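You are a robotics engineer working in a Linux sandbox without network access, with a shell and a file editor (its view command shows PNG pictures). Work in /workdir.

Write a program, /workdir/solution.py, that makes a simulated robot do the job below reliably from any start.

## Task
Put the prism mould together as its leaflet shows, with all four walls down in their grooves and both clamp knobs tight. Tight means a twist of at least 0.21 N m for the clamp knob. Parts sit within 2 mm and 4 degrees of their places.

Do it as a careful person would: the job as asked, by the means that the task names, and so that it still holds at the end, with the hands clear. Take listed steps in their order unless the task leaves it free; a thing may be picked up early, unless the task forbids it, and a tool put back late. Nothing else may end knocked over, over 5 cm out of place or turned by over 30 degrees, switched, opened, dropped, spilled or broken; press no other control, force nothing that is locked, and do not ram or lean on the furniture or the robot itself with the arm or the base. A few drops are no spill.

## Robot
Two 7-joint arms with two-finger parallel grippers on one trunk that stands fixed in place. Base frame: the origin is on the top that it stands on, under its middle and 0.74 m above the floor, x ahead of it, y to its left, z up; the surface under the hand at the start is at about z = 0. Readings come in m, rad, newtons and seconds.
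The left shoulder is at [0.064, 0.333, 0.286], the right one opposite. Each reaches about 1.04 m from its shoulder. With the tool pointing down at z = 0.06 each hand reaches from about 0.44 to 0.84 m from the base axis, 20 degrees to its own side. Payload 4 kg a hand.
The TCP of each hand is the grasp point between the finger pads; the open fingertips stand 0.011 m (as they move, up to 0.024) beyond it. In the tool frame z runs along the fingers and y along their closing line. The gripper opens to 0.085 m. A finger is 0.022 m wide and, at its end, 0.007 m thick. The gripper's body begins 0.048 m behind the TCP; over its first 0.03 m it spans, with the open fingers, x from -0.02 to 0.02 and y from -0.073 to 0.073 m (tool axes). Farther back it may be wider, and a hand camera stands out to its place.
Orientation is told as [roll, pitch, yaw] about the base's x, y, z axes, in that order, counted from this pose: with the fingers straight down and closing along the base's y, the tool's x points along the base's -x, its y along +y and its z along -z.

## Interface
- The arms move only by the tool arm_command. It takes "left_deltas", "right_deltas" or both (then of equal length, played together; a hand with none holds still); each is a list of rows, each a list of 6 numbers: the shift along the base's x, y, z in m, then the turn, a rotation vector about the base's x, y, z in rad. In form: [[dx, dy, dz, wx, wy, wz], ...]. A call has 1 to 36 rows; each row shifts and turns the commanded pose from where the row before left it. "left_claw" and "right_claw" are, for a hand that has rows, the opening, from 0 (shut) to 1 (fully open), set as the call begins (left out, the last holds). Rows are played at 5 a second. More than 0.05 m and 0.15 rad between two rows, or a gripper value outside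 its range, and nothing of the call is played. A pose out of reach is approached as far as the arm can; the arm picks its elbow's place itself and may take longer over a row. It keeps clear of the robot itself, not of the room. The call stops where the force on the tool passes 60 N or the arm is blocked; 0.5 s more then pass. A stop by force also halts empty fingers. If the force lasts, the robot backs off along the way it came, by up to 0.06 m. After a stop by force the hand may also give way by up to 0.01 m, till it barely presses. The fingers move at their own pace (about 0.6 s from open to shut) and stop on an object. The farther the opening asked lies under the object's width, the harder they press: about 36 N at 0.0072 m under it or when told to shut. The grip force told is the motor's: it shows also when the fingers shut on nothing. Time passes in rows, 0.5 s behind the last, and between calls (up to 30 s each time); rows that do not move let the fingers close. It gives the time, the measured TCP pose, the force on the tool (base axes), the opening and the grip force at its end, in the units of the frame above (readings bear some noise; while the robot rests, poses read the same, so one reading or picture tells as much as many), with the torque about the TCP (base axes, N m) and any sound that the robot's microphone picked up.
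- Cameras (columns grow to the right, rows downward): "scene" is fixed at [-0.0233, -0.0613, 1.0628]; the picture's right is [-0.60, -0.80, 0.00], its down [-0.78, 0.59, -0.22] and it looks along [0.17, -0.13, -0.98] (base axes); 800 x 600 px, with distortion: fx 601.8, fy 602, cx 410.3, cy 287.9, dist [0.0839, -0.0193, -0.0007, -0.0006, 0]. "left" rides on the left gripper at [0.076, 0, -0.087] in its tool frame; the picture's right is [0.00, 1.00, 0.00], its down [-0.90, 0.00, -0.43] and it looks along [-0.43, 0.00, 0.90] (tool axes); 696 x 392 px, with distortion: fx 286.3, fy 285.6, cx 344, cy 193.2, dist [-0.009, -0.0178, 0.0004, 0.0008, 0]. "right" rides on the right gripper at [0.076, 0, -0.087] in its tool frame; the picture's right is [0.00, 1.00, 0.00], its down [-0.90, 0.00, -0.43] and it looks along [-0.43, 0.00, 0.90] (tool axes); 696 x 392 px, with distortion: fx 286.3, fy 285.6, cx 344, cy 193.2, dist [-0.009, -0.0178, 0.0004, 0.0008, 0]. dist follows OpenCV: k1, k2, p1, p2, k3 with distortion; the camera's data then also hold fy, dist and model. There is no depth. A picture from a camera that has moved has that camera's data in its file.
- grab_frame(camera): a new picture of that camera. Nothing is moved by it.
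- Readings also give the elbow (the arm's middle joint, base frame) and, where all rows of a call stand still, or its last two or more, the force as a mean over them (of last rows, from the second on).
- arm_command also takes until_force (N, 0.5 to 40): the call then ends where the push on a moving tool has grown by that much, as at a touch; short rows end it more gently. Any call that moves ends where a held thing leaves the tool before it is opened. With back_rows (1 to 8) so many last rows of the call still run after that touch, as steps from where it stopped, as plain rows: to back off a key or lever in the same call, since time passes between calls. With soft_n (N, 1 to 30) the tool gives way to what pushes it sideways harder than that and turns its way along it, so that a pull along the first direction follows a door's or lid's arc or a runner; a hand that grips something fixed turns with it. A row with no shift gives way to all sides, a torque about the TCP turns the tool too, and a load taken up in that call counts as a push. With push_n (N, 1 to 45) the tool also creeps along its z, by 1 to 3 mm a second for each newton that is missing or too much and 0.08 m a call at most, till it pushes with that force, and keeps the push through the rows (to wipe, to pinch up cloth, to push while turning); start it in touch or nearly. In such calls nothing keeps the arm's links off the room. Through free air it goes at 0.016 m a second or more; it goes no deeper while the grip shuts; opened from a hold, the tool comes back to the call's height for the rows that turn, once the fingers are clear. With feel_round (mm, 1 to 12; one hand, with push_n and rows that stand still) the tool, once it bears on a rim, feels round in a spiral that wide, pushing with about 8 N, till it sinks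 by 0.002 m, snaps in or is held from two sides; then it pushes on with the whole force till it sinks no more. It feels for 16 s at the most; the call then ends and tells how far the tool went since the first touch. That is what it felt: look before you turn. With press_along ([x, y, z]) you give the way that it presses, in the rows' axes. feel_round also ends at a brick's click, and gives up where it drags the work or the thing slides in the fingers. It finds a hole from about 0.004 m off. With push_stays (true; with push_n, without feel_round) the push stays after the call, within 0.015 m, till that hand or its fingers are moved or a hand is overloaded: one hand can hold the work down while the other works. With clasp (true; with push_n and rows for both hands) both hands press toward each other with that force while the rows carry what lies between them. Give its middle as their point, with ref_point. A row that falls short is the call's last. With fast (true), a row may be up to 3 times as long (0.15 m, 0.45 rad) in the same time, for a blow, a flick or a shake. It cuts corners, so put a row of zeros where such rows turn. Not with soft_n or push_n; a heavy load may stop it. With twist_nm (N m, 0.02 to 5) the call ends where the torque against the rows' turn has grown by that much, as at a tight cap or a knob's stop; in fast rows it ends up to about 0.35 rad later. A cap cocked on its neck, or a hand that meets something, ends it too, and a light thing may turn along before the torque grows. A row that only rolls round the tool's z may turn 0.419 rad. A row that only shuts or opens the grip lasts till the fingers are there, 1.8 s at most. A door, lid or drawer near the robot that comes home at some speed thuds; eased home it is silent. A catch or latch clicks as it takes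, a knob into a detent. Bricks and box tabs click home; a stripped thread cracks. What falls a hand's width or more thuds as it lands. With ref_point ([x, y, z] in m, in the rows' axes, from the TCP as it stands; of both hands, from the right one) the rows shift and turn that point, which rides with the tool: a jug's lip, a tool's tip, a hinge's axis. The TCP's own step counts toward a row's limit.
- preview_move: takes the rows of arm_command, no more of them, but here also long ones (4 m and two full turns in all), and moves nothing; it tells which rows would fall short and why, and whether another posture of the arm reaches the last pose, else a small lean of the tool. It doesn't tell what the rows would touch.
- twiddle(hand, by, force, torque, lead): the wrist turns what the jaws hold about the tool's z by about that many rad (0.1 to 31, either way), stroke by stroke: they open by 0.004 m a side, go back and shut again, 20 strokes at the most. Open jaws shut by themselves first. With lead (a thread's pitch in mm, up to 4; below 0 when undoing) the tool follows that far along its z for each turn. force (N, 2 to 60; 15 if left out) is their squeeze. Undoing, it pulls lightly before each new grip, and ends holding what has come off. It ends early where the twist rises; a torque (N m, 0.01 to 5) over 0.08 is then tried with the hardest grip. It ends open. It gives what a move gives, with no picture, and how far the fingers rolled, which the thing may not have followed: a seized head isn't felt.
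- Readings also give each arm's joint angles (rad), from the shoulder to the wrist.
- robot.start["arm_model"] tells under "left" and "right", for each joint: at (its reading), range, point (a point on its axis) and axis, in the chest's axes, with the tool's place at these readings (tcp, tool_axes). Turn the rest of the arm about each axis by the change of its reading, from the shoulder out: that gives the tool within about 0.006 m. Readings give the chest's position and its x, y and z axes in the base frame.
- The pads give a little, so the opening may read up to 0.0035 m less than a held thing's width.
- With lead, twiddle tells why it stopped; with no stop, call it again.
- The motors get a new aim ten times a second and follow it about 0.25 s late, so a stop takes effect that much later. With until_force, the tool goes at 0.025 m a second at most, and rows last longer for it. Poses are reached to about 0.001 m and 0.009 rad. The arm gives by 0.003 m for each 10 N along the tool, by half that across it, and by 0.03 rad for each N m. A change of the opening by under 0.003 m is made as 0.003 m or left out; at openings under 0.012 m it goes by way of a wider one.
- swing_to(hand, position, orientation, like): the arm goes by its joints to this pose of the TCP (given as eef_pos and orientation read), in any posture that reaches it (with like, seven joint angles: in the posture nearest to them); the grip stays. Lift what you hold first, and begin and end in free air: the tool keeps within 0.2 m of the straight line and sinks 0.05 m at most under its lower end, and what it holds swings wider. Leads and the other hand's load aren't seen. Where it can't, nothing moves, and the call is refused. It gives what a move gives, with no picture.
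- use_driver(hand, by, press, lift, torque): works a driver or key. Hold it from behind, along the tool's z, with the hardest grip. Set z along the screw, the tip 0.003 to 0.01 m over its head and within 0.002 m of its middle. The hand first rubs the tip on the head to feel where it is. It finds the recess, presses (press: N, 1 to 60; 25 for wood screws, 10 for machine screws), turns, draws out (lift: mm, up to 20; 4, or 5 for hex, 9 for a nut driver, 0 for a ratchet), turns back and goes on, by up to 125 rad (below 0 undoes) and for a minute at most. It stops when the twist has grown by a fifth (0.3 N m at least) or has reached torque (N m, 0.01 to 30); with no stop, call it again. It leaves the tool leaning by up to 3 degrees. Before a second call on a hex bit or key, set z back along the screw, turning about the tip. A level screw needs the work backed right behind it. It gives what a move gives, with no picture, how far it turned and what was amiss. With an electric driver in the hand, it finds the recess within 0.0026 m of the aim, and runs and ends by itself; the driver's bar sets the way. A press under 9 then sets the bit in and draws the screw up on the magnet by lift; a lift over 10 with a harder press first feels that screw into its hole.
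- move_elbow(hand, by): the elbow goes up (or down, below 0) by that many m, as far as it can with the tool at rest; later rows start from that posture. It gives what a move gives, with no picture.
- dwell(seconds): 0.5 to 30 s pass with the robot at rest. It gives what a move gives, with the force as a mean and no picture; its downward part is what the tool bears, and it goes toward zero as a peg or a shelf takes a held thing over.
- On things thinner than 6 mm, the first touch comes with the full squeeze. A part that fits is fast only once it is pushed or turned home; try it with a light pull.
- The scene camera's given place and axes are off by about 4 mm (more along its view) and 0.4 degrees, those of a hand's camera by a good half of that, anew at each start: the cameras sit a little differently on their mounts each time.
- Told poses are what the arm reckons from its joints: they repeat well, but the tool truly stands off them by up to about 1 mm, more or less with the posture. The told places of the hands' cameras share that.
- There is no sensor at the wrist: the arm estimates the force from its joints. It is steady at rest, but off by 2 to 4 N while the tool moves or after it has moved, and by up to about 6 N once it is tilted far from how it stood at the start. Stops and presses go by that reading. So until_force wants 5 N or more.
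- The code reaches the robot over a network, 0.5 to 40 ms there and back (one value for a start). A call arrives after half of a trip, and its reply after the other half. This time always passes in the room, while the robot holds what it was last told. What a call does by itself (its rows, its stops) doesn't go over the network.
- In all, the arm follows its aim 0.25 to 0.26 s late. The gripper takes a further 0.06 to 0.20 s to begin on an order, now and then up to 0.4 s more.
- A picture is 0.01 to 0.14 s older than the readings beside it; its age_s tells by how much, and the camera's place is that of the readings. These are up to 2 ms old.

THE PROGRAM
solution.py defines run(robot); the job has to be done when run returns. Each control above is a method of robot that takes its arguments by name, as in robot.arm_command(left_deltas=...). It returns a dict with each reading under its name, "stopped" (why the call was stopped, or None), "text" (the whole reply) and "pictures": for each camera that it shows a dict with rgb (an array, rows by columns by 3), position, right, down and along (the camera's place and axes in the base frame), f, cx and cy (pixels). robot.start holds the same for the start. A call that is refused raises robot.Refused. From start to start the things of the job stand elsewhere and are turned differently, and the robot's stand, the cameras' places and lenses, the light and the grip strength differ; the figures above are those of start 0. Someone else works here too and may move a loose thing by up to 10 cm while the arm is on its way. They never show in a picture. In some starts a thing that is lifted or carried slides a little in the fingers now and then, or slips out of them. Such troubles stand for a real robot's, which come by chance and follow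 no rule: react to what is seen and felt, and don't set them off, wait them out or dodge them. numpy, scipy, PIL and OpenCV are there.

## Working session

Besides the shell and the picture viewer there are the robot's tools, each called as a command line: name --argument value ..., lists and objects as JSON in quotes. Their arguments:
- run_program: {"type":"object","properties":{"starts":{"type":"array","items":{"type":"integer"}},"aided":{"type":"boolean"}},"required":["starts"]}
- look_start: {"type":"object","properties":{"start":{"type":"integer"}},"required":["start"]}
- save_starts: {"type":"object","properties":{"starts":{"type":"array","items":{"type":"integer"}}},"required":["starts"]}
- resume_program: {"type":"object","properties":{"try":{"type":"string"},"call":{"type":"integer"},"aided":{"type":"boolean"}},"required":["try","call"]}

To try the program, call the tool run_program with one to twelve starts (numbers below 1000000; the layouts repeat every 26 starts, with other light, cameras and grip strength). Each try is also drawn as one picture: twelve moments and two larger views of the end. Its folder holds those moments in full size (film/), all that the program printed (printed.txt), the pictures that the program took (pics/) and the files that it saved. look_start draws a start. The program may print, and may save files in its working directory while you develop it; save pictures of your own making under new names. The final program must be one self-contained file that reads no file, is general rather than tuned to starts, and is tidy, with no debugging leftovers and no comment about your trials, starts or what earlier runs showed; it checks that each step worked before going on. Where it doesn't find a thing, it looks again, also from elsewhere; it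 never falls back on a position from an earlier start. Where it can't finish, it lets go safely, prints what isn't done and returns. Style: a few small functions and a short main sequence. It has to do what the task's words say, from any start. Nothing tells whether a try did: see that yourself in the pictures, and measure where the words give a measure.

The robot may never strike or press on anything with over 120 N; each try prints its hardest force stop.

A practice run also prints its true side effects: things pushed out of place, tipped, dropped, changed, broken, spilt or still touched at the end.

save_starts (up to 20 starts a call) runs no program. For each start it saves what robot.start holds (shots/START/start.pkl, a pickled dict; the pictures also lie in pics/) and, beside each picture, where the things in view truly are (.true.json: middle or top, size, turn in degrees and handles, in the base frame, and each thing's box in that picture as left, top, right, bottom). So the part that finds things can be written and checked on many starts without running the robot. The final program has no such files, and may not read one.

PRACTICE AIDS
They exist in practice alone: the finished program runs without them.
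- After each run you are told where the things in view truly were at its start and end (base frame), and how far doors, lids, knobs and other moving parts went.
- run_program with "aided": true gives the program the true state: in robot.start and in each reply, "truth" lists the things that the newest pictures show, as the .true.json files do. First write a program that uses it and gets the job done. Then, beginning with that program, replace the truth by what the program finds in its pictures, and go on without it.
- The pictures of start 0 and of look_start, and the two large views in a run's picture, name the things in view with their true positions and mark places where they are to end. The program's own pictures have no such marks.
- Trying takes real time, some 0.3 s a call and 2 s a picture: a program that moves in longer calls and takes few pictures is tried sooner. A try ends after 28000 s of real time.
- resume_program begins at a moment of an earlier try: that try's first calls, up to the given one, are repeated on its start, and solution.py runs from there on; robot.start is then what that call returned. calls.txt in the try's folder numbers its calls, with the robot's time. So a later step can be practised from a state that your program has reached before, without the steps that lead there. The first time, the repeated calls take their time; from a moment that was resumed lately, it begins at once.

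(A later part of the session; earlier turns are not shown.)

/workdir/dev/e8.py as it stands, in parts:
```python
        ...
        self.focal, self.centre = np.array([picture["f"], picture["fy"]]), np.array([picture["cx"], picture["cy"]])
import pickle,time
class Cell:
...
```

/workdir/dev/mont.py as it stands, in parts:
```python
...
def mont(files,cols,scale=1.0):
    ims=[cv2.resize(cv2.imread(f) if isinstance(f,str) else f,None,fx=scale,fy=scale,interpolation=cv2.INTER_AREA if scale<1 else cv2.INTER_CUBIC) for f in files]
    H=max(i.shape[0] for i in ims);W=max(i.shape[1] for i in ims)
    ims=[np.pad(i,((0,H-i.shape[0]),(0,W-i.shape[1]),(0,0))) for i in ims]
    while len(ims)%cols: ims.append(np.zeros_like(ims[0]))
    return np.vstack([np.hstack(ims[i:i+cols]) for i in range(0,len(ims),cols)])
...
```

run_program --starts '[28,29,30,31,32,34,35,36,37,38,40,41]' --aided true

```text
start 28: the program ran to its end; ended at 56 s after 29 calls; force stops 0; side effects: none; picture: runs/015_start28/film.png
truly, at the start (base frame, m): grooved end plate middle [0.262, -0.353, 0.02], turned -77.0 degrees; grooved end plate middle [0.176, -0.572, 0.02], turned -167.0 degrees; mould wall middle [0.295, 0.229, 0.02], turned -86.0 degrees; mould wall middle [0.353, 0.041, 0.02], turned -173.0 degrees; mould wall middle [0.425, 0.187, 0.02], turned -180.0 degrees; mould wall middle [0.461, 0.064, 0.02], turned -93.0 degrees; clamp knob middle [0.402, -0.56, 0.012], turned 34.0 degrees; clamp knob middle [0.454, -0.313, 0.012], turned 23.0 degrees; prism mould leaflet middle [0.591, -0.16, 0.133], turned -89.0 degrees; knob peg block middle [0.312, -0.519, 0.013], turned -114.0 degrees; prism mould base middle [0.305, -0.12, 0.014], turned -90.0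 degrees; mortar prism middle [0.65, 0.296, 0.02], turned -85.0 degrees
truly, at the end (base frame, m): grooved end plate middle [0.262, -0.353, 0.02], turned -77.0 degrees; grooved end plate middle [0.176, -0.572, 0.02], turned -167.0 degrees; mould wall middle [0.295, 0.229, 0.02], turned -86.0 degrees; mould wall middle [0.353, 0.041, 0.02], turned -173.0 degrees; mould wall middle [0.425, 0.187, 0.02], turned -180.0 degrees; mould wall middle [0.461, 0.064, 0.02], turned -93.0 degrees; clamp knob middle [0.402, -0.56, 0.012], turned 34.0 degrees; clamp knob middle [0.454, -0.313, 0.012], turned 23.0 degrees; prism mould base middle [0.305, -0.12, 0.014], turned -90.0 degrees
right 10.7 0.77 1286 [ 0.   -0.37  0.53  1.88 -0.04  1.35 -2.12] err 0.027 0.38
right 13.2 0.65 1369 [-0.52 -0.29  0.9   1.69  0.    1.64 -2.61] err 0.015 0.38
right 18.0 0.54 1251 [-1.16 -0.32  0.68  1.74  0.23  1.89 -1.31] err 0.002 0.38
right 24.8 0.45 1101 [-0.35  0.58 -0.62  0.95  0.3   1.23 -0.09] err 0.044 0.38
left 34.6 0.3 1113 [-1.53  0.69 -0.57  1.02 -0.28  1.85  2.09] err 0.009 0.4
left 39.9 0.22 1105 [-0.21 -0.35  0.51  1.71  0.06  1.71  2.85] err 0.047 0.41
left 44.9 0.16 976 [ 0.42  0.4   0.81  1.25 -0.66  1.91  2.05] err 0.038 0.39
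left 51.7 0.13 1090 [-1.09  0.19  1.48  1.56 -0.14  1.85  0.62] err 0.04 0.41

start 29: the program ran to its end; ended at 47 s after 25 calls; force stops 0; side effects: none; picture: runs/015_start29/film.png
truly, at the start (base frame, m): grooved end plate middle [0.253, -0.02, 0.02], turned 41.0 degrees; grooved end plate middle [0.061, 0.137, 0.02], turned -102.0 degrees; mould wall middle [0.263, 0.36, 0.02], turned -121.0 degrees; mould wall middle [0.494, 0.577, 0.02], turned -57.0 degrees; mould wall middle [0.488, 0.377, 0.02], turned -141.0 degrees; mould wall middle [0.329, 0.468, 0.02], turned 132.0 degrees; clamp knob middle [0.113, -0.137, 0.02], turned -164.0 degrees; clamp knob middle [0.186, -0.219, 0.012], turned -46.0 degrees; prism mould leaflet middle [0.605, 0.046, 0.133], turned -140.0 degrees; prism mould base middle [0.343, 0.194, 0.014], turned -135.0 degrees; knob peg block middle [0.152, -0.121, 0.013], turned -161.0 degrees
truly, at the end (base frame, m): grooved end plate middle [0.253, -0.02, 0.02], turned 41.0 degrees; grooved end plate middle [0.061, 0.137, 0.02], turned -102.0 degrees; mould wall middle [0.263, 0.36, 0.02], turned -121.0 degrees; mould wall middle [0.494, 0.577, 0.02], turned -57.0 degrees; mould wall middle [0.488, 0.377, 0.02], turned -141.0 degrees; mould wall middle [0.329, 0.468, 0.02], turned 132.0 degrees; clamp knob middle [0.113, -0.137, 0.02], turned -164.0 degrees; clamp knob middle [0.186, -0.219, 0.012], turned -46.0 degrees; knob peg block middle [0.152, -0.121, 0.013], turned -161.0 degrees
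right 8.9 0.79 1284 [ 0.98 -0.32  0.68  1.75  0.36  1.52  2.3 ] err 0.024 0.43
right 12.7 0.64 1267 [ 0.71  0.28  1.07  1.45 -0.61  1.87  2.3 ] err 0.044 0.4
right 16.0 0.55 1378 [-0.06 -0.28  0.88  1.61  0.14  1.79  2.61] err 0.033 0.39
right 22.7 0.48 1136 [ 0.46  0.32  1.06  1.68 -0.91  0.87  0.87] err 0.032 0.38
left 30.7 0.3 1066 [-0.19  0.27  0.    1.17  0.19  1.68 -1.1 ] err 0.034 0.38
left 32.9 0.22 1046 [-0.55  0.03  0.02  1.53 -0.16  1.74 -0.94] err 0.078 0.4
left 36.9 0.17 963 [-1.71  0.11  0.01  1.51 -0.2   1.76 -0.5 ] err 0.118 0.39
left 43.7 0.14 941 [-0.99 -0.21 -1.01  1.56 -0.37  1.62  1.32] err 0.093 0.41

start 30: the program ran to its end; ended at 50 s after 26 calls; force stops 0; side effects: none; picture: runs/015_start30/film.png
truly, at the start (base frame, m): grooved end plate middle [0.37, -0.377, 0.02], turned 83.0 degrees; grooved end plate middle [0.431, -0.462, 0.02], turned 76.0 degrees; mould wall middle [0.124, -0.118, 0.02], turned -107.0 degrees; mould wall middle [0.299, 0.158, 0.02], turned 153.0 degrees; mould wall middle [0.33, 0.015, 0.02], turned -1.0 degrees; mould wall middle [0.447, 0.17, 0.02], turned 59.0 degrees; clamp knob middle [0.159, -0.288, 0.012], turned -104.0 degrees; clamp knob middle [0.167, -0.432, 0.012], turned 9.0 degrees; prism mould base middle [0.305, -0.17, 0.014], turned -90.0 degrees; knob peg block middle [0.305, -0.56, 0.013], turned -90.0 degrees; prism mould leaflet middle [0.64, -0.172, 0.133], turned -89.0 degrees
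truly, at the end (base frame, m): grooved end plate middle [0.37, -0.377, 0.02], turned 83.0 degrees; grooved end plate middle [0.431, -0.462, 0.02], turned 76.0 degrees; mould wall middle [0.124, -0.118, 0.02], turned -107.0 degrees; mould wall middle [0.299, 0.158, 0.02], turned 153.0 degrees; mould wall middle [0.33, 0.015, 0.02], turned -1.0 degrees; mould wall middle [0.447, 0.17, 0.02], turned 59.0 degrees; clamp knob middle [0.159, -0.288, 0.012], turned -104.0 degrees; clamp knob middle [0.167, -0.432, 0.012], turned 9.0 degrees
right 11.7 0.77 1334 [-0.34 -0.41  0.41  1.92 -0.11  1.43 -1.91] err 0.004 0.41
right 14.3 0.65 1328 [ 0.01 -0.31  0.68  1.69  0.43  1.62 -1.51] err 0.055 0.4
right 17.3 0.54 1145 [-0.07  0.02 -0.03  1.53 -0.14  1.46 -1.96] err 0.066 0.4
right 21.6 0.49 1142 [-0.33 -0.41  0.4   1.86  0.24  1.28 -0.83] err 0.004 0.37
left 30.8 0.31 1043 [-0.65 -0.05 -0.01  1.56 -0.26  1.64  2.3 ] err 0.061 0.37
left 34.7 0.24 1073 [-1.03 -0.2  -1.14  1.55 -0.25  1.49  1.62] err 0.089 0.38
left 41.5 0.16 1031 [-2.8   0.17  0.01  1.43 -0.05  1.84  0.05] err 0.121 0.41
left 47.2 0.13 963 [-1.39  0.51 -0.69  1.08 -0.01  1.74 -1.24] err 0.07 0.4

start 31: the program ran to its end; ended at 58 s after 28 calls; force stops 0; side effects: none; picture: runs/015_start31/film.png
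truly, at the start (base frame, m): grooved end plate middle [0.458, -0.453, 0.02], turned -40.0 degrees; grooved end plate middle [0.223, -0.385, 0.02], turned -61.0 degrees; mould wall middle [0.099, -0.075, 0.02], turned 70.0 degrees; mould wall middle [0.16, 0.109, 0.02], turned -108.0 degrees; mould wall middle [0.235, 0.129, 0.02], turned -100.0 degrees; mould wall middle [0.351, 0.083, 0.02], turned 157.0 degrees; clamp knob middle [0.238, -0.613, 0.012], turned -63.0 degrees; clamp knob middle [0.472, -0.249, 0.012], turned -14.0 degrees; prism mould leaflet middle [0.621, -0.14, 0.133], turned -88.0 degrees; knob peg block middle [0.305, -0.51, 0.013], turned -90.0 degrees; prism mould base middle [0.305, -0.12, 0.014], turned -90.0 degrees
truly, at the end (base frame, m): grooved end plate middle [0.458, -0.453, 0.02], turned -40.0 degrees; grooved end plate middle [0.223, -0.385, 0.02], turned -61.0 degrees; mould wall middle [0.099, -0.075, 0.02], turned 70.0 degrees; mould wall middle [0.16, 0.109, 0.02], turned -108.0 degrees; mould wall middle [0.235, 0.129, 0.02], turned -100.0 degrees; mould wall middle [0.351, 0.083, 0.02], turned 157.0 degrees; clamp knob middle [0.238, -0.613, 0.012], turned -63.0 degrees; clamp knob middle [0.472, -0.249, 0.012], turned -14.0 degrees; prism mould base middle [0.305, -0.12, 0.014], turned -90.0 degrees
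right 11.2 0.77 1288 [-0.86 -0.27  0.01  1.87 -0.29  1.41 -1.76] err 0.018 0.44
right 16.1 0.64 1363 [-1.55  0.38 -0.89  1.16  0.19  1.69 -0.68] err 0.068 0.42
right 21.4 0.52 1189 [-1.37  0.31 -2.52  1.69  0.17  1.53  0.76] err 0.116 0.42
right 24.9 0.47 1196 [-1.22  0.22 -1.88  1.73  0.57  1.4   1.55] err 0.056 0.44
left 39.3 0.28 1091 [ 0.24  0.39 -0.94  1.33  0.5   1.87  0.02] err 0.006 0.42
no free way for the left arm [ 1.83296312  0.21147661 -1.75998197  1.62990791 -0.13750858  1.73937186
  1.06856641]
left 47.8 0.2 1160 [-1.4   0.4   0.    1.04 -0.07  1.9   0.06] err 0.011 0.39
left 53.0 0.15 804 [-0.63  0.93 -0.45  0.49 -0.26  1.55  0.17] err 0.046 0.38

start 32: the program ran to its end; ended at 54 s after 29 calls; force stops 0; side effects: none; picture: runs/015_start32/film.png
truly, at the start (base frame, m): grooved end plate middle [0.198, -0.393, 0.02], turned -90.0 degrees; grooved end plate middle [0.236, -0.503, 0.02], turned -72.0 degrees; mould wall middle [0.076, -0.146, 0.02], turned -166.0 degrees; mould wall middle [0.21, 0.028, 0.02], turned -111.0 degrees; mould wall middle [0.31, 0.108, 0.02], turned 84.0 degrees; mould wall middle [0.426, 0.051, 0.02], turned 83.0 degrees; clamp knob middle [0.362, -0.707, 0.012], turned -37.0 degrees; clamp knob middle [0.399, -0.687, 0.012], turned 54.0 degrees; prism mould leaflet middle [0.608, -0.195, 0.133], turned -94.0 degrees; knob peg block middle [0.312, -0.651, 0.013], turned -101.0 degrees; prism mould base middle [0.305, -0.22, 0.014], turned -90.0 degrees
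truly, at the end (base frame, m): grooved end plate middle [0.198, -0.393, 0.02], turned -90.0 degrees; grooved end plate middle [0.236, -0.503, 0.02], turned -72.0 degrees; mould wall middle [0.076, -0.146, 0.02], turned -166.0 degrees; mould wall middle [0.21, 0.028, 0.02], turned -111.0 degrees; mould wall middle [0.31, 0.108, 0.02], turned 84.0 degrees; mould wall middle [0.426, 0.051, 0.02], turned 83.0 degrees; clamp knob middle [0.362, -0.707, 0.012], turned -37.0 degrees; clamp knob middle [0.399, -0.687, 0.012], turned 54.0 degrees
right 12.1 0.77 1279 [-0.   -0.37  0.53  1.88 -0.05  1.35 -2.12] err 0.036 0.38
right 14.6 0.65 1362 [-0.52 -0.29  0.9   1.69 -0.    1.64 -2.61] err 0.026 0.38
right 19.4 0.54 1246 [-1.15 -0.32  0.69  1.74  0.23  1.9  -1.31] err 0.004 0.38
right 24.8 0.45 1103 [-0.34  0.58 -0.62  0.95  0.31  1.23 -0.1 ] err 0.035 0.37
left 33.9 0.3 1137 [-1.53  0.69 -0.57  1.01 -0.28  1.86  2.09] err 0.004 0.43
left 39.1 0.22 1105 [-0.21 -0.35  0.51  1.71  0.06  1.71  2.84] err 0.046 0.4
left 43.5 0.16 980 [ 0.42  0.4   0.8   1.25 -0.66  1.91  2.05] err 0.044 0.41
left 49.6 0.13 1087 [-1.1   0.19  1.48  1.56 -0.14  1.86  0.62] err 0.049 0.42

start 34: the program ran to its end; ended at 43 s after 23 calls; force stops 0; side effects: none; picture: runs/015_start34/film.png
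truly, at the start (base frame, m): grooved end plate middle [0.129, -0.191, 0.02], turned -94.0 degrees; grooved end plate middle [0.376, -0.146, 0.02], turned -72.0 degrees; mould wall middle [0.255, 0.311, 0.02], turned 108.0 degrees; mould wall middle [0.363, 0.507, 0.02], turned -4.0 degrees; mould wall middle [0.428, 0.343, 0.02], turned -108.0 degrees; mould wall middle [0.134, 0.104, 0.02], turned 85.0 degrees; clamp knob middle [0.169, -0.343, 0.012], turned -166.0 degrees; clamp knob middle [0.177, -0.263, 0.012], turned 175.0 degrees; prism mould leaflet middle [0.635, 0.12, 0.133], turned -94.0 degrees; prism mould base middle [0.305, 0.08, 0.014], turned -90.0 degrees; knob peg block middle [0.305, -0.31, 0.013], turned -90.0 degrees; mortar prism middle [0.65, 0.496, 0.02], turned -85.0 degrees; mortar prism middle [0.65, 0.558, 0.02], turned -92.0 degrees
truly, at the end (base frame, m): grooved end plate middle [0.129, -0.191, 0.02], turned -94.0 degrees; grooved end plate middle [0.376, -0.146, 0.02], turned -72.0 degrees; mould wall middle [0.255, 0.311, 0.02], turned 108.0 degrees; mould wall middle [0.363, 0.507, 0.02], turned -4.0 degrees; mould wall middle [0.428, 0.343, 0.02], turned -108.0 degrees; mould wall middle [0.134, 0.104, 0.02], turned 85.0 degrees; clamp knob middle [0.169, -0.343, 0.012], turned -166.0 degrees; clamp knob middle [0.177, -0.263, 0.012], turned 175.0 degrees; prism mould base middle [0.305, 0.08, 0.014], turned -90.0 degrees
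right 10.0 0.79 1279 [-0.04 -0.2   0.01  1.73  0.11  1.44  2.64] err 0.012 0.43
right 12.8 0.64 1264 [-0.08  0.2  -0.    1.43 -0.42  1.73  2.05] err 0.023 0.41
right 16.2 0.55 1302 [-0.05 -0.28  0.88  1.61  0.14  1.79  2.6 ] err 0.03 0.41
right 23.0 0.48 1170 [ 0.46  0.32  1.06  1.68 -0.91  0.88  0.87] err 0.075 0.37
left 30.2 0.32 1059 [-1.39  0.46 -0.78  1.21 -0.06  1.93  2.1 ] err 0.019 0.37
left 32.4 0.25 1059 [-1.33  0.5  -0.71  1.09 -0.12  1.74  2.48] err 0.011 0.37
left 36.7 0.18 927 [-0.87  0.32 -1.22  1.41 -0.07  1.7   1.36] err 0.023 0.38
no free way for the left arm [ 0.64253479  0.58596621 -2.94779101  1.8214045   0.21317875  1.80297616
 -0.34648394]

start 35: the program ran to its end; ended at 61 s after 31 calls; force stops 0; side effects: none; picture: runs/015_start35/film.png
truly, at the start (base frame, m): grooved end plate middle [0.334, -0.458, 0.02], turned 74.0 degrees; grooved end plate middle [0.295, -0.745, 0.02], turned -124.0 degrees; mould wall middle [0.305, 0.016, 0.02], turned -77.0 degrees; mould wall middle [0.077, -0.117, 0.02], turned 90.0 degrees; mould wall middle [0.196, 0.081, 0.02], turned -59.0 degrees; mould wall middle [0.4, 0.041, 0.02], turned -78.0 degrees; clamp knob middle [0.179, -0.598, 0.012], turned -127.0 degrees; clamp knob middle [0.429, -0.373, 0.012], turned -77.0 degrees; prism mould leaflet middle [0.598, -0.191, 0.133], turned -90.0 degrees; knob peg block middle [0.305, -0.61, 0.013], turned -90.0 degrees; mortar prism middle [0.65, 0.196, 0.02], turned -85.0 degrees; mortar prism middle [0.65, 0.258, 0.02], turned -92.0 degrees; prism mould base middle [0.305, -0.22, 0.014], turned -90.0 degrees; mortar prism middle [0.65, 0.32, 0.02], turned -87.0 degrees
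truly, at the end (base frame, m): grooved end plate middle [0.334, -0.458, 0.02], turned 74.0 degrees; grooved end plate middle [0.295, -0.745, 0.02], turned -124.0 degrees; mould wall middle [0.305, 0.016, 0.02], turned -77.0 degrees; mould wall middle [0.077, -0.117, 0.02], turned 90.0 degrees; mould wall middle [0.196, 0.081, 0.02], turned -59.0 degrees; mould wall middle [0.4, 0.041, 0.02], turned -78.0 degrees; clamp knob middle [0.179, -0.598, 0.012], turned -127.0 degrees; clamp knob middle [0.429, -0.373, 0.012], turned -77.0 degrees
right 10.8 0.77 1285 [-0.87 -0.27  0.01  1.87 -0.3   1.42 -1.75] err 0.011 0.4
right 15.8 0.64 1358 [-1.55  0.38 -0.88  1.16  0.19  1.7  -0.69] err 0.073 0.41
right 21.1 0.52 1187 [-1.37  0.31 -2.53  1.69  0.17  1.54  0.75] err 0.109 0.38
right 26.4 0.48 1268 [-2.05  0.33 -1.14  1.35  0.27  1.88  0.96] err 0.052 0.36
left 40.9 0.3 1091 [-0.4   0.44 -0.74  1.    0.25  1.8   1.27] err 0.005 0.4
left 47.2 0.21 1152 [-2.04 -0.13 -0.    1.63 -0.04  1.78 -0.29] err 0.078 0.42
left 53.2 0.17 905 [-1.13  0.3  -1.34  1.46  0.02  1.34  1.14] err 0.034 0.41
left 58.8 0.14 1067 [-1.99  0.32  0.    1.22 -0.12  1.87  0.01] err 0.007 0.43

start 36: the program ran to its end; ended at 54 s after 29 calls; force stops 0; side effects: none; picture: runs/015_start36/film.png
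truly, at the start (base frame, m): grooved end plate middle [0.315, -0.225, 0.02], turned 86.0 degrees; grooved end plate middle [0.401, -0.333, 0.02], turned -82.0 degrees; mould wall middle [0.122, 0.129, 0.02], turned 70.0 degrees; mould wall middle [0.325, 0.336, 0.02], turned -96.0 degrees; mould wall middle [0.268, 0.179, 0.02], turned 34.0 degrees; mould wall middle [0.452, 0.279, 0.02], turned 48.0 degrees; clamp knob middle [0.226, -0.462, 0.019], turned -87.0 degrees; clamp knob middle [0.458, -0.167, 0.012], turned 7.0 degrees; prism mould leaflet middle [0.638, 0.027, 0.133], turned -89.0 degrees; prism mould base middle [0.305, -0.02, 0.014], turned -90.0 degrees; knob peg block middle [0.293, -0.437, 0.013], turned -69.0 degrees
truly, at the end (base frame, m): grooved end plate middle [0.315, -0.225, 0.02], turned 86.0 degrees; grooved end plate middle [0.401, -0.333, 0.02], turned -82.0 degrees; mould wall middle [0.122, 0.129, 0.02], turned 70.0 degrees; mould wall middle [0.325, 0.336, 0.02], turned -96.0 degrees; mould wall middle [0.268, 0.179, 0.02], turned 34.0 degrees; mould wall middle [0.452, 0.279, 0.02], turned 48.0 degrees; clamp knob middle [0.226, -0.462, 0.019], turned -87.0 degrees; clamp knob middle [0.458, -0.167, 0.012], turned 7.0 degrees; prism mould base middle [0.305, -0.02, 0.014], turned -90.0 degrees
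right 11.9 0.77 1288 [-0.   -0.37  0.54  1.88 -0.05  1.35 -2.12] err 0.042 0.45
right 14.4 0.65 1364 [-0.52 -0.29  0.9   1.69 -0.    1.64 -2.61] err 0.028 0.36
right 19.2 0.54 1246 [-1.15 -0.32  0.69  1.74  0.23  1.89 -1.31] err 0.006 0.38
right 24.9 0.45 1092 [-0.35  0.58 -0.62  0.95  0.3   1.23 -0.1 ] err 0.036 0.36
left 34.0 0.3 1117 [-1.53  0.69 -0.57  1.01 -0.28  1.86  2.09] err 0.005 0.42
left 39.2 0.22 1100 [-0.21 -0.35  0.51  1.71  0.06  1.71  2.84] err 0.047 0.39
left 43.4 0.16 966 [ 0.42  0.4   0.8   1.25 -0.66  1.91  2.05] err 0.04 0.43
left 49.5 0.13 1085 [-1.1   0.19  1.48  1.56 -0.14  1.86  0.62] err 0.047 0.4

start 37: the program ran to its end; ended at 44 s after 23 calls; force stops 0; side effects: none; picture: runs/015_start37/film.png
truly, at the start (base frame, m): grooved end plate middle [0.261, 0.21, 0.02], turned 48.0 degrees; grooved end plate middle [0.159, -0.149, 0.02], turned 179.0 degrees; mould wall middle [0.635, 0.218, 0.02], turned 178.0 degrees; mould wall middle [0.754, 0.072, 0.02], turned 158.0 degrees; mould wall middle [0.71, -0.032, 0.02], turned -167.0 degrees; mould wall middle [0.718, -0.159, 0.02], turned -2.0 degrees; clamp knob middle [0.411, 0.175, 0.012], turned 72.0 degrees; clamp knob middle [0.0, -0.086, 0.012], turned -122.0 degrees; prism mould base middle [0.48, -0.005, 0.014], turned 180.0 degrees; prism mould leaflet middle [0.573, -0.324, 0.133], turned 174.0 degrees
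truly, at the end (base frame, m): grooved end plate middle [0.261, 0.21, 0.02], turned 48.0 degrees; grooved end plate middle [0.159, -0.149, 0.02], turned 179.0 degrees; mould wall middle [0.635, 0.218, 0.02], turned 178.0 degrees; mould wall middle [0.754, 0.072, 0.02], turned 158.0 degrees; mould wall middle [0.71, -0.032, 0.02], turned -167.0 degrees; mould wall middle [0.718, -0.159, 0.02], turned -2.0 degrees; clamp knob middle [0.411, 0.175, 0.012], turned 72.0 degrees; clamp knob middle [0.0, -0.086, 0.012], turned -122.0 degrees; knob peg block middle [0.09, -0.005, 0.013], turned 180.0 degrees
right 10.2 0.79 1293 [-0.03 -0.2   0.01  1.73  0.12  1.44  2.64] err 0.024 0.41
right 13.0 0.64 1274 [-0.08  0.2  -0.    1.42 -0.42  1.73  2.04] err 0.056 0.41
right 16.4 0.55 1303 [-0.05 -0.28  0.88  1.61  0.14  1.79  2.6 ] err 0.02 0.4
right 23.3 0.48 1170 [ 0.45  0.33  1.06  1.68 -0.92  0.88  0.88] err 0.066 0.43
left 30.5 0.32 1071 [-1.39  0.46 -0.78  1.22 -0.07  1.93  2.1 ] err 0.014 0.39
left 32.7 0.25 1065 [-1.33  0.49 -0.71  1.1  -0.12  1.73  2.48] err 0.013 0.39
left 37.1 0.18 921 [-0.88  0.32 -1.22  1.41 -0.07  1.7   1.36] err 0.015 0.41
no free way for the left arm [ 0.65486468  0.58665681 -2.94762627  1.82239817  0.21848571  1.80430523
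 -0.35703423]

start 38: the program ran to its end; ended at 57 s after 29 calls; force stops 0; side effects: none; picture: runs/015_start38/film.png
truly, at the start (base frame, m): grooved end plate middle [0.371, -0.213, 0.02], turned 2.0 degrees; grooved end plate middle [0.21, -0.475, 0.02], turned -76.0 degrees; mould wall middle [0.021, 0.222, 0.02], turned 10.0 degrees; mould wall middle [0.154, 0.417, 0.02], turned -177.0 degrees; mould wall middle [0.395, 0.074, 0.02], turned 83.0 degrees; mould wall middle [0.349, 0.316, 0.02], turned 56.0 degrees; clamp knob middle [0.104, -0.154, 0.012], turned 105.0 degrees; clamp knob middle [0.211, -0.25, 0.012], turned -161.0 degrees; prism mould leaflet middle [0.526, -0.013, 0.133], turned -90.0 degrees; prism mould base middle [0.255, 0.03, 0.014], turned -90.0 degrees; knob peg block middle [0.255, -0.36, 0.013], turned -90.0 degrees; mortar prism middle [0.6, 0.446, 0.02], turned -85.0 degrees
truly, at the end (base frame, m): grooved end plate middle [0.371, -0.213, 0.02], turned 2.0 degrees; grooved end plate middle [0.21, -0.475, 0.02], turned -76.0 degrees; mould wall middle [0.021, 0.222, 0.02], turned 10.0 degrees; mould wall middle [0.154, 0.417, 0.02], turned -177.0 degrees; mould wall middle [0.395, 0.074, 0.02], turned 83.0 degrees; mould wall middle [0.349, 0.316, 0.02], turned 56.0 degrees; clamp knob middle [0.104, -0.154, 0.012], turned 105.0 degrees; clamp knob middle [0.211, -0.25, 0.012], turned -161.0 degrees; prism mould base middle [0.255, 0.03, 0.014], turned -90.0 degrees
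right 11.7 0.79 1278 [-0.5  -0.29 -0.66  1.76  0.02  1.44  2.91] err 0.075 0.43
right 14.5 0.68 1294 [-0.84 -0.06  0.01  1.58 -0.1   1.89  2.94] err 0.041 0.43
right 19.7 0.59 1209 [-0.01 -0.38 -0.37  1.74 -0.27  1.64  1.54] err 0.044 0.39
right 25.5 0.51 1126 [-1.28  0.46 -0.72  1.    0.14  1.77  2.84] err 0.014 0.45
left 37.4 0.35 1126 [-0.88  0.18  0.    1.33 -0.21  1.87  2.24] err 0.045 0.4
left 39.5 0.24 977 [-0.66  0.28  0.    1.41 -0.5   1.73  2.1 ] err 0.013 0.4
left 45.8 0.17 971 [-2.03  0.22  1.32  1.52 -0.1   1.84  0.61] err 0.008 0.37
left 52.9 0.13 905 [-0.32  0.32  0.    1.21 -0.28  1.31  0.35] err 0.042 0.39

start 40: the program ran to its end; ended at 56 s after 28 calls; force stops 0; side effects: none; picture: runs/015_start40/film.png
truly, at the start (base frame, m): grooved end plate middle [0.279, -0.211, 0.02], turned 82.0 degrees; grooved end plate middle [0.29, -0.322, 0.02], turned -103.0 degrees; mould wall middle [0.426, 0.219, 0.02], turned 92.0 degrees; mould wall middle [0.129, -0.007, 0.02], turned 86.0 degrees; mould wall middle [0.359, 0.258, 0.02], turned 115.0 degrees; mould wall middle [0.234, 0.2, 0.02], turned 42.0 degrees; clamp knob middle [0.192, -0.421, 0.012], turned 163.0 degrees; clamp knob middle [0.138, -0.127, 0.012], turned 124.0 degrees; prism mould leaflet middle [0.591, -0.11, 0.133], turned -93.0 degrees; knob peg block middle [0.305, -0.41, 0.013], turned -90.0 degrees; prism mould base middle [0.305, -0.02, 0.014], turned -90.0 degrees; mortar prism middle [0.65, 0.396, 0.02], turned -85.0 degrees
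truly, at the end (base frame, m): grooved end plate middle [0.279, -0.211, 0.02], turned 82.0 degrees; grooved end plate middle [0.29, -0.322, 0.02], turned -103.0 degrees; mould wall middle [0.426, 0.219, 0.02], turned 92.0 degrees; mould wall middle [0.129, -0.007, 0.02], turned 86.0 degrees; mould wall middle [0.359, 0.258, 0.02], turned 115.0 degrees; mould wall middle [0.234, 0.2, 0.02], turned 42.0 degrees; clamp knob middle [0.192, -0.421, 0.012], turned 163.0 degrees; clamp knob middle [0.138, -0.127, 0.012], turned 124.0 degrees; prism mould base middle [0.305, -0.02, 0.014], turned -90.0 degrees
right 9.9 0.79 1281 [-0.5  -0.29 -0.66  1.76  0.02  1.44  2.91] err 0.087 0.43
right 12.7 0.68 1294 [-0.84 -0.06  0.01  1.58 -0.1   1.89  2.94] err 0.048 0.4
right 17.9 0.59 1215 [-0.02 -0.38 -0.37  1.74 -0.27  1.64  1.54] err 0.043 0.39
right 23.7 0.51 1133 [-1.28  0.46 -0.72  1.    0.14  1.77  2.84] err 0.017 0.42
left 35.5 0.35 1129 [-0.88  0.18  0.    1.33 -0.21  1.87  2.24] err 0.031 0.38
left 38.1 0.24 979 [-0.66  0.28  0.    1.41 -0.5   1.73  2.09] err 0.006 0.37
left 45.0 0.17 972 [-2.03  0.22  1.32  1.52 -0.1   1.84  0.61] err 0.002 0.39
left 51.8 0.13 908 [-0.32  0.32  0.    1.21 -0.28  1.31  0.35] err 0.014 0.37

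start 41: the program ran to its end; ended at 54 s after 28 calls; force stops 0; side effects: none; picture: runs/015_start41/film.png
truly, at the start (base frame, m): grooved end plate middle [0.128, -0.083, 0.02], turned 157.0 degrees; grooved end plate middle [0.456, -0.508, 0.02], turned -36.0 degrees; mould wall middle [0.326, 0.186, 0.02], turned -68.0 degrees; mould wall middle [0.213, 0.11, 0.02], turned -121.0 degrees; mould wall middle [0.528, 0.24, 0.02], turned 91.0 degrees; mould wall middle [0.389, 0.135, 0.02], turned -92.0 degrees; clamp knob middle [0.153, -0.329, 0.012], turned -175.0 degrees; clamp knob middle [0.052, -0.449, 0.012], turned -141.0 degrees; prism mould leaflet middle [0.6, -0.179, 0.133], turned -96.0 degrees; prism mould base middle [0.305, -0.12, 0.014], turned -90.0 degrees; mortar prism middle [0.65, 0.296, 0.02], turned -85.0 degrees; mortar prism middle [0.65, 0.358, 0.02], turned -92.0 degrees; mortar prism middle [0.65, 0.42, 0.02], turned -87.0 degrees
truly, at the end (base frame, m): grooved end plate middle [0.128, -0.083, 0.02], turned 157.0 degrees; grooved end plate middle [0.456, -0.508, 0.02], turned -36.0 degrees; mould wall middle [0.326, 0.186, 0.02], turned -68.0 degrees; mould wall middle [0.213, 0.11, 0.02], turned -121.0 degrees; mould wall middle [0.528, 0.24, 0.02], turned 91.0 degrees; mould wall middle [0.389, 0.135, 0.02], turned -92.0 degrees; clamp knob middle [0.153, -0.329, 0.012], turned -175.0 degrees; clamp knob middle [0.052, -0.449, 0.012], turned -141.0 degrees; prism mould base middle [0.305, -0.12, 0.014], turned -90.0 degrees
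right 9.1 0.79 1284 [-0.5  -0.29 -0.66  1.76  0.02  1.44  2.91] err 0.105 0.4
right 11.9 0.68 1296 [-0.84 -0.06  0.01  1.59 -0.1   1.89  2.94] err 0.032 0.42
right 17.2 0.59 1215 [-0.02 -0.38 -0.37  1.74 -0.27  1.64  1.54] err 0.04 0.42
right 23.0 0.51 1125 [-1.28  0.46 -0.72  1.    0.14  1.77  2.84] err 0.026 0.4
left 34.9 0.35 1121 [-0.88  0.19  0.    1.33 -0.21  1.87  2.24] err 0.031 0.39
left 37.1 0.24 975 [-0.66  0.28  0.    1.41 -0.5   1.73  2.09] err 0.02 0.41
left 43.2 0.17 972 [-2.03  0.22  1.32  1.52 -0.1   1.84  0.61] err 0.004 0.37
left 50.3 0.13 907 [-0.32  0.32  0.    1.21 -0.28  1.31  0.35] err 0.018 0.37
```

```bash
cd /workdir
sed -i 's/^import pickle,time/import pickle,time\nprint=lambda *a:None/' dev/e8.py; cat src/a_head.py src/b_kin.py src/c_space.py src/f_arm.py dev/e8.py > solution.py
cat > dev/t6.py <<'E'
import sys; sys.path.insert(0,'/workdir/dev')
from vz import *
import glob
S=pickle.load(open(glob.glob('/workdir/runs/01[456]_start%s/shots.pkl'%sys.argv[1])[0],'rb'))['shots']
cv2.imwrite('/workdir/dev/m1.png',mont([s['pic']['rgb'][...,::-1] for s in S[:-1]],2))
E
python3 dev/t6.py 31
```

```text
(no output)
```

run_program --starts '[42,43,44,45,46,47,48,49,50,51]' --aided true

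```text
start 42: the program ran to its end; ended at 47 s after 25 calls; force stops 0; side effects: none; picture: runs/016_start42/film.png
truly, at the start (base frame, m): grooved end plate middle [0.229, 0.008, 0.02], turned -149.0 degrees; grooved end plate middle [0.177, -0.064, 0.02], turned -129.0 degrees; mould wall middle [0.443, 0.339, 0.02], turned -30.0 degrees; mould wall middle [0.213, 0.409, 0.02], turned 61.0 degrees; mould wall middle [0.443, 0.472, 0.02], turned -76.0 degrees; mould wall middle [0.609, 0.308, 0.02], turned -73.0 degrees; clamp knob middle [0.044, -0.145, 0.012], turned 77.0 degrees; clamp knob middle [0.113, 0.135, 0.012], turned 166.0 degrees; prism mould leaflet middle [0.576, -0.041, 0.133], turned -141.0 degrees; prism mould base middle [0.343, 0.194, 0.014], turned -135.0 degrees; knob peg block middle [0.136, -0.173, 0.013], turned -138.0 degrees
truly, at the end (base frame, m): grooved end plate middle [0.229, 0.008, 0.02], turned -149.0 degrees; grooved end plate middle [0.177, -0.064, 0.02], turned -129.0 degrees; mould wall middle [0.443, 0.339, 0.02], turned -30.0 degrees; mould wall middle [0.213, 0.409, 0.02], turned 61.0 degrees; mould wall middle [0.443, 0.472, 0.02], turned -76.0 degrees; mould wall middle [0.609, 0.308, 0.02], turned -73.0 degrees; clamp knob middle [0.044, -0.145, 0.012], turned 77.0 degrees; clamp knob middle [0.113, 0.135, 0.012], turned 166.0 degrees; knob peg block middle [0.136, -0.173, 0.013], turned -138.0 degrees

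start 43: the program ran to its end; ended at 50 s after 27 calls; force stops 0; side effects: none; picture: runs/016_start43/film.png
truly, at the start (base frame, m): grooved end plate middle [0.339, 0.02, 0.02], turned -21.0 degrees; grooved end plate middle [0.545, 0.16, 0.02], turned 95.0 degrees; mould wall middle [0.708, 0.259, 0.02], turned -71.0 degrees; mould wall middle [0.843, 0.107, 0.02], turned 124.0 degrees; mould wall middle [0.635, -0.155, 0.02], turned 18.0 degrees; mould wall middle [0.793, -0.104, 0.02], turned 53.0 degrees; clamp knob middle [0.172, 0.119, 0.012], turned 172.0 degrees; clamp knob middle [0.099, -0.024, 0.012], turned -162.0 degrees; prism mould base middle [0.58, -0.005, 0.014], turned 180.0 degrees; prism mould leaflet middle [0.643, -0.329, 0.133], turned 177.0 degrees; knob peg block middle [0.232, 0.049, 0.013], turned 179.0 degrees
truly, at the end (base frame, m): grooved end plate middle [0.339, 0.02, 0.02], turned -21.0 degrees; grooved end plate middle [0.545, 0.16, 0.02], turned 95.0 degrees; mould wall middle [0.708, 0.259, 0.02], turned -71.0 degrees; mould wall middle [0.843, 0.107, 0.02], turned 124.0 degrees; mould wall middle [0.635, -0.155, 0.02], turned 18.0 degrees; mould wall middle [0.793, -0.104, 0.02], turned 53.0 degrees; clamp knob middle [0.172, 0.119, 0.012], turned 172.0 degrees; clamp knob middle [0.099, -0.024, 0.012], turned -162.0 degrees; knob peg block middle [0.232, 0.049, 0.013], turned 179.0 degrees

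start 44: the program ran to its end; ended at 53 s after 29 calls; force stops 0; side effects: none; picture: runs/016_start44/film.png
truly, at the start (base frame, m): grooved end plate middle [0.273, -0.488, 0.02], turned 119.0 degrees; grooved end plate middle [0.398, -0.394, 0.02], turned 3.0 degrees; mould wall middle [0.018, -0.087, 0.02], turned 10.0 degrees; mould wall middle [0.188, 0.006, 0.02], turned -77.0 degrees; mould wall middle [0.405, -0.195, 0.02], turned -79.0 degrees; mould wall middle [0.386, 0.049, 0.02], turned -34.0 degrees; clamp knob middle [0.256, -0.745, 0.012], turned -130.0 degrees; clamp knob middle [0.402, -0.623, 0.012], turned 5.0 degrees; prism mould leaflet middle [0.545, -0.304, 0.133], turned -89.0 degrees; prism mould base middle [0.255, -0.27, 0.014], turned -90.0 degrees; mortar prism middle [0.6, 0.146, 0.02], turned -85.0 degrees; knob peg block middle [0.255, -0.66, 0.013], turned -90.0 degrees; mortar prism middle [0.6, 0.208, 0.02], turned -92.0 degrees
truly, at the end (base frame, m): grooved end plate middle [0.273, -0.488, 0.02], turned 119.0 degrees; grooved end plate middle [0.398, -0.394, 0.02], turned 3.0 degrees; mould wall middle [0.018, -0.087, 0.02], turned 10.0 degrees; mould wall middle [0.188, 0.006, 0.02], turned -77.0 degrees; mould wall middle [0.405, -0.195, 0.02], turned -79.0 degrees; mould wall middle [0.386, 0.049, 0.02], turned -34.0 degrees; clamp knob middle [0.256, -0.745, 0.012], turned -130.0 degrees; clamp knob middle [0.402, -0.623, 0.012], turned 5.0 degrees

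start 45: the program ran to its end; ended at 55 s after 28 calls; force stops 0; side effects: none; picture: runs/016_start45/film.png
truly, at the start (base frame, m): grooved end plate middle [0.361, -0.228, 0.02], turned 89.0 degrees; grooved end plate middle [0.267, -0.324, 0.02], turned -87.0 degrees; mould wall middle [0.332, 0.292, 0.02], turned -88.0 degrees; mould wall middle [0.43, 0.032, 0.02], turned -88.0 degrees; mould wall middle [0.122, 0.191, 0.02], turned -22.0 degrees; mould wall middle [0.45, 0.241, 0.02], turned -84.0 degrees; clamp knob middle [0.421, -0.331, 0.012], turned -119.0 degrees; clamp knob middle [0.125, -0.269, 0.012], turned -93.0 degrees; prism mould leaflet middle [0.629, -0.022, 0.133], turned -97.0 degrees; mortar prism middle [0.65, 0.396, 0.02], turned -85.0 degrees; mortar prism middle [0.65, 0.458, 0.02], turned -92.0 degrees; prism mould base middle [0.305, -0.02, 0.014], turned -90.0 degrees; knob peg block middle [0.305, -0.41, 0.013], turned -90.0 degrees; mortar prism middle [0.65, 0.52, 0.02], turned -87.0 degrees
truly, at the end (base frame, m): grooved end plate middle [0.361, -0.228, 0.02], turned 89.0 degrees; grooved end plate middle [0.267, -0.324, 0.02], turned -87.0 degrees; mould wall middle [0.332, 0.292, 0.02], turned -88.0 degrees; mould wall middle [0.43, 0.032, 0.02], turned -88.0 degrees; mould wall middle [0.122, 0.191, 0.02], turned -22.0 degrees; mould wall middle [0.45, 0.241, 0.02], turned -84.0 degrees; clamp knob middle [0.421, -0.331, 0.012], turned -119.0 degrees; clamp knob middle [0.125, -0.269, 0.012], turned -93.0 degrees; prism mould base middle [0.305, -0.02, 0.014], turned -90.0 degrees

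start 46: the program ran to its end; ended at 50 s after 27 calls; force stops 0; side effects: none; picture: runs/016_start46/film.png
truly, at the start (base frame, m): grooved end plate middle [0.383, -0.464, 0.02], turned 80.0 degrees; grooved end plate middle [0.222, -0.699, 0.02], turned -89.0 degrees; mould wall middle [0.214, 0.063, 0.02], turned -140.0 degrees; mould wall middle [0.464, -0.074, 0.02], turned -89.0 degrees; mould wall middle [0.418, 0.023, 0.02], turned -97.0 degrees; mould wall middle [0.096, -0.115, 0.02], turned 38.0 degrees; clamp knob middle [0.443, -0.312, 0.012], turned 45.0 degrees; prism mould leaflet middle [0.599, -0.331, 0.133], turned -87.0 degrees; knob peg block middle [0.305, -0.61, 0.013], turned -90.0 degrees; prism mould base middle [0.305, -0.22, 0.014], turned -90.0 degrees; mortar prism middle [0.65, 0.196, 0.02], turned -85.0 degrees
truly, at the end (base frame, m): grooved end plate middle [0.383, -0.464, 0.02], turned 80.0 degrees; grooved end plate middle [0.222, -0.699, 0.02], turned -89.0 degrees; mould wall middle [0.214, 0.063, 0.02], turned -140.0 degrees; mould wall middle [0.464, -0.074, 0.02], turned -89.0 degrees; mould wall middle [0.418, 0.023, 0.02], turned -97.0 degrees; mould wall middle [0.096, -0.115, 0.02], turned 38.0 degrees; clamp knob middle [0.2, -0.513, 0.012], turned -125.0 degrees; clamp knob middle [0.443, -0.312, 0.012], turned 45.0 degrees

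start 47: the program ran to its end; ended at 55 s after 29 calls; force stops 0; side effects: none; picture: runs/016_start47/film.png
truly, at the start (base frame, m): grooved end plate middle [0.212, -0.444, 0.02], turned 66.0 degrees; grooved end plate middle [0.488, -0.499, 0.02], turned -96.0 degrees; mould wall middle [0.165, -0.164, 0.02], turned -78.0 degrees; mould wall middle [0.277, 0.136, 0.02], turned -61.0 degrees; mould wall middle [0.222, -0.01, 0.02], turned -163.0 degrees; mould wall middle [0.405, 0.055, 0.02], turned -134.0 degrees; clamp knob middle [0.18, -0.534, 0.012], turned 79.0 degrees; clamp knob middle [0.454, -0.321, 0.012], turned -9.0 degrees; prism mould leaflet middle [0.629, -0.132, 0.133], turned -96.0 degrees; knob peg block middle [0.305, -0.61, 0.013], turned -90.0 degrees; prism mould base middle [0.305, -0.22, 0.014], turned -90.0 degrees
truly, at the end (base frame, m): grooved end plate middle [0.212, -0.444, 0.02], turned 66.0 degrees; grooved end plate middle [0.488, -0.499, 0.02], turned -96.0 degrees; mould wall middle [0.165, -0.164, 0.02], turned -78.0 degrees; mould wall middle [0.277, 0.136, 0.02], turned -61.0 degrees; mould wall middle [0.222, -0.01, 0.02], turned -163.0 degrees; mould wall middle [0.405, 0.055, 0.02], turned -134.0 degrees; clamp knob middle [0.18, -0.534, 0.012], turned 79.0 degrees; clamp knob middle [0.454, -0.321, 0.012], turned -9.0 degrees

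start 48: the program ran to its end; ended at 53 s after 28 calls; force stops 0; side effects: none; picture: runs/016_start48/film.png
truly, at the start (base frame, m): grooved end plate middle [0.047, -0.209, 0.02], turned -103.0 degrees; grooved end plate middle [0.224, 0.066, 0.02], turned 169.0 degrees; mould wall middle [0.71, -0.121, 0.02], turned -12.0 degrees; mould wall middle [0.861, -0.126, 0.02], turned 100.0 degrees; mould wall middle [0.72, 0.192, 0.02], turned 116.0 degrees; mould wall middle [0.741, 0.046, 0.02], turned 155.0 degrees; clamp knob middle [0.296, -0.08, 0.012], turned -87.0 degrees; clamp knob middle [0.209, -0.103, 0.012], turned -108.0 degrees; prism mould base middle [0.48, -0.005, 0.014], turned 180.0 degrees; prism mould leaflet middle [0.58, -0.31, 0.133], turned 170.0 degrees
truly, at the end (base frame, m): grooved end plate middle [0.047, -0.209, 0.02], turned -103.0 degrees; grooved end plate middle [0.224, 0.066, 0.02], turned 169.0 degrees; mould wall middle [0.71, -0.121, 0.02], turned -12.0 degrees; mould wall middle [0.861, -0.126, 0.02], turned 100.0 degrees; mould wall middle [0.72, 0.192, 0.02], turned 116.0 degrees; mould wall middle [0.741, 0.046, 0.02], turned 155.0 degrees; clamp knob middle [0.296, -0.08, 0.012], turned -87.0 degrees; clamp knob middle [0.209, -0.103, 0.012], turned -108.0 degrees; knob peg block middle [0.09, -0.005, 0.013], turned 180.0 degrees

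start 49: the program ran to its end; ended at 50 s after 24 calls; force stops 0; side effects: none; picture: runs/016_start49/film.png
truly, at the start (base frame, m): grooved end plate middle [0.356, -0.414, 0.02], turned 81.0 degrees; grooved end plate middle [0.388, -0.498, 0.02], turned 80.0 degrees; mould wall middle [0.063, -0.1, 0.02], turned -176.0 degrees; mould wall middle [0.174, 0.031, 0.02], turned -139.0 degrees; mould wall middle [0.3, 0.062, 0.02], turned -86.0 degrees; mould wall middle [0.371, 0.016, 0.02], turned -90.0 degrees; clamp knob middle [0.168, -0.654, 0.012], turned 178.0 degrees; clamp knob middle [0.305, -0.681, 0.012], turned -31.0 degrees; knob peg block middle [0.305, -0.61, 0.013], turned -90.0 degrees; prism mould leaflet middle [0.605, -0.18, 0.133], turned -91.0 degrees; prism mould base middle [0.305, -0.22, 0.014], turned -90.0 degrees
truly, at the end (base frame, m): grooved end plate middle [0.356, -0.414, 0.02], turned 81.0 degrees; grooved end plate middle [0.388, -0.498, 0.02], turned 80.0 degrees; mould wall middle [0.063, -0.1, 0.02], turned -176.0 degrees; mould wall middle [0.174, 0.031, 0.02], turned -139.0 degrees; mould wall middle [0.3, 0.062, 0.02], turned -86.0 degrees; mould wall middle [0.371, 0.016, 0.02], turned -90.0 degrees; clamp knob middle [0.168, -0.654, 0.012], turned 178.0 degrees; clamp knob middle [0.305, -0.681, 0.012], turned -31.0 degrees

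start 50: the program crashed; ended at 52 s after 27 calls; force stops 0; side effects: none; picture: runs/016_start50/film.png
truly, at the start (base frame, m): grooved end plate middle [0.29, -0.438, 0.02], turned 89.0 degrees; grooved end plate middle [0.352, -0.556, 0.02], turned -117.0 degrees; mould wall middle [0.409, 0.073, 0.02], turned 27.0 degrees; mould wall middle [0.217, -0.003, 0.02], turned 135.0 degrees; mould wall middle [0.073, 0.08, 0.02], turned 94.0 degrees; mould wall middle [0.035, -0.15, 0.02], turned -92.0 degrees; clamp knob middle [0.315, -0.737, 0.012], turned -105.0 degrees; clamp knob middle [0.189, -0.522, 0.012], turned -147.0 degrees; prism mould leaflet middle [0.503, -0.234, 0.133], turned -87.0 degrees; knob peg block middle [0.221, -0.707, 0.013], turned -96.0 degrees; mortar prism middle [0.6, 0.146, 0.02], turned -85.0 degrees; mortar prism middle [0.6, 0.208, 0.02], turned -92.0 degrees; mortar prism middle [0.6, 0.27, 0.02], turned -87.0 degrees
truly, at the end (base frame, m): grooved end plate middle [0.29, -0.438, 0.02], turned 89.0 degrees; grooved end plate middle [0.352, -0.556, 0.02], turned -117.0 degrees; mould wall middle [0.409, 0.073, 0.02], turned 27.0 degrees; mould wall middle [0.217, -0.003, 0.02], turned 135.0 degrees; mould wall middle [0.073, 0.08, 0.02], turned 94.0 degrees; mould wall middle [0.035, -0.15, 0.02], turned -92.0 degrees; clamp knob middle [0.315, -0.737, 0.012], turned -105.0 degrees; clamp knob middle [0.189, -0.522, 0.012], turned -147.0 degrees; cleaning rag middle [0.578, 0.671, 0.061], its own corners [[0.724, 0.574, 0.061], [0.678, 0.809, 0.061], [0.441, 0.765, 0.061], [0.486, 0.53, 0.061]], 100% lying open
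Traceback (most recent call last):
  File "solution.py", line 358, in run
    a.park(); shot('scene')
    ~~~~~~^^
  File "solution.py", line 304, in park
    self.travel(np.r_[self.rest[:6], np.clip(self.posture[6], -1.5, 1.5)])
    ~~~~~~~~~~~^^^^^^^^^^^^^^^^^^^^^^^^^^^^^^^^^^^^^^^^^^^^^^^^^^^^^^^^^^^
  File "solution.py", line 298, in travel
    raise Setback(f"no free way for the {self.name} arm")
<run_path>.Setback: no free way for the left arm

start 51: the program ran to its end; ended at 55 s after 29 calls; force stops 0; side effects: none; picture: runs/016_start51/film.png
truly, at the start (base frame, m): grooved end plate middle [0.256, -0.436, 0.02], turned -62.0 degrees; grooved end plate middle [0.423, -0.179, 0.02], turned 159.0 degrees; mould wall middle [0.449, 0.189, 0.02], turned 79.0 degrees; mould wall middle [0.237, 0.458, 0.02], turned -74.0 degrees; mould wall middle [0.363, 0.316, 0.02], turned -98.0 degrees; mould wall middle [0.088, 0.11, 0.02], turned -79.0 degrees; clamp knob middle [0.181, -0.177, 0.012], turned 133.0 degrees; clamp knob middle [0.178, -0.322, 0.012], turned -153.0 degrees; prism mould base middle [0.305, 0.08, 0.014], turned -90.0 degrees; prism mould leaflet middle [0.629, -0.018, 0.133], turned -98.0 degrees; knob peg block middle [0.305, -0.31, 0.013], turned -90.0 degrees
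truly, at the end (base frame, m): grooved end plate middle [0.256, -0.436, 0.02], turned -62.0 degrees; grooved end plate middle [0.423, -0.179, 0.02], turned 159.0 degrees; mould wall middle [0.449, 0.189, 0.02], turned 79.0 degrees; mould wall middle [0.237, 0.458, 0.02], turned -74.0 degrees; mould wall middle [0.363, 0.316, 0.02], turned -98.0 degrees; mould wall middle [0.088, 0.11, 0.02], turned -79.0 degrees; clamp knob middle [0.181, -0.177, 0.012], turned 133.0 degrees; clamp knob middle [0.178, -0.322, 0.012], turned -153.0 degrees; prism mould base middle [0.305, 0.08, 0.014], turned -90.0 degrees
```

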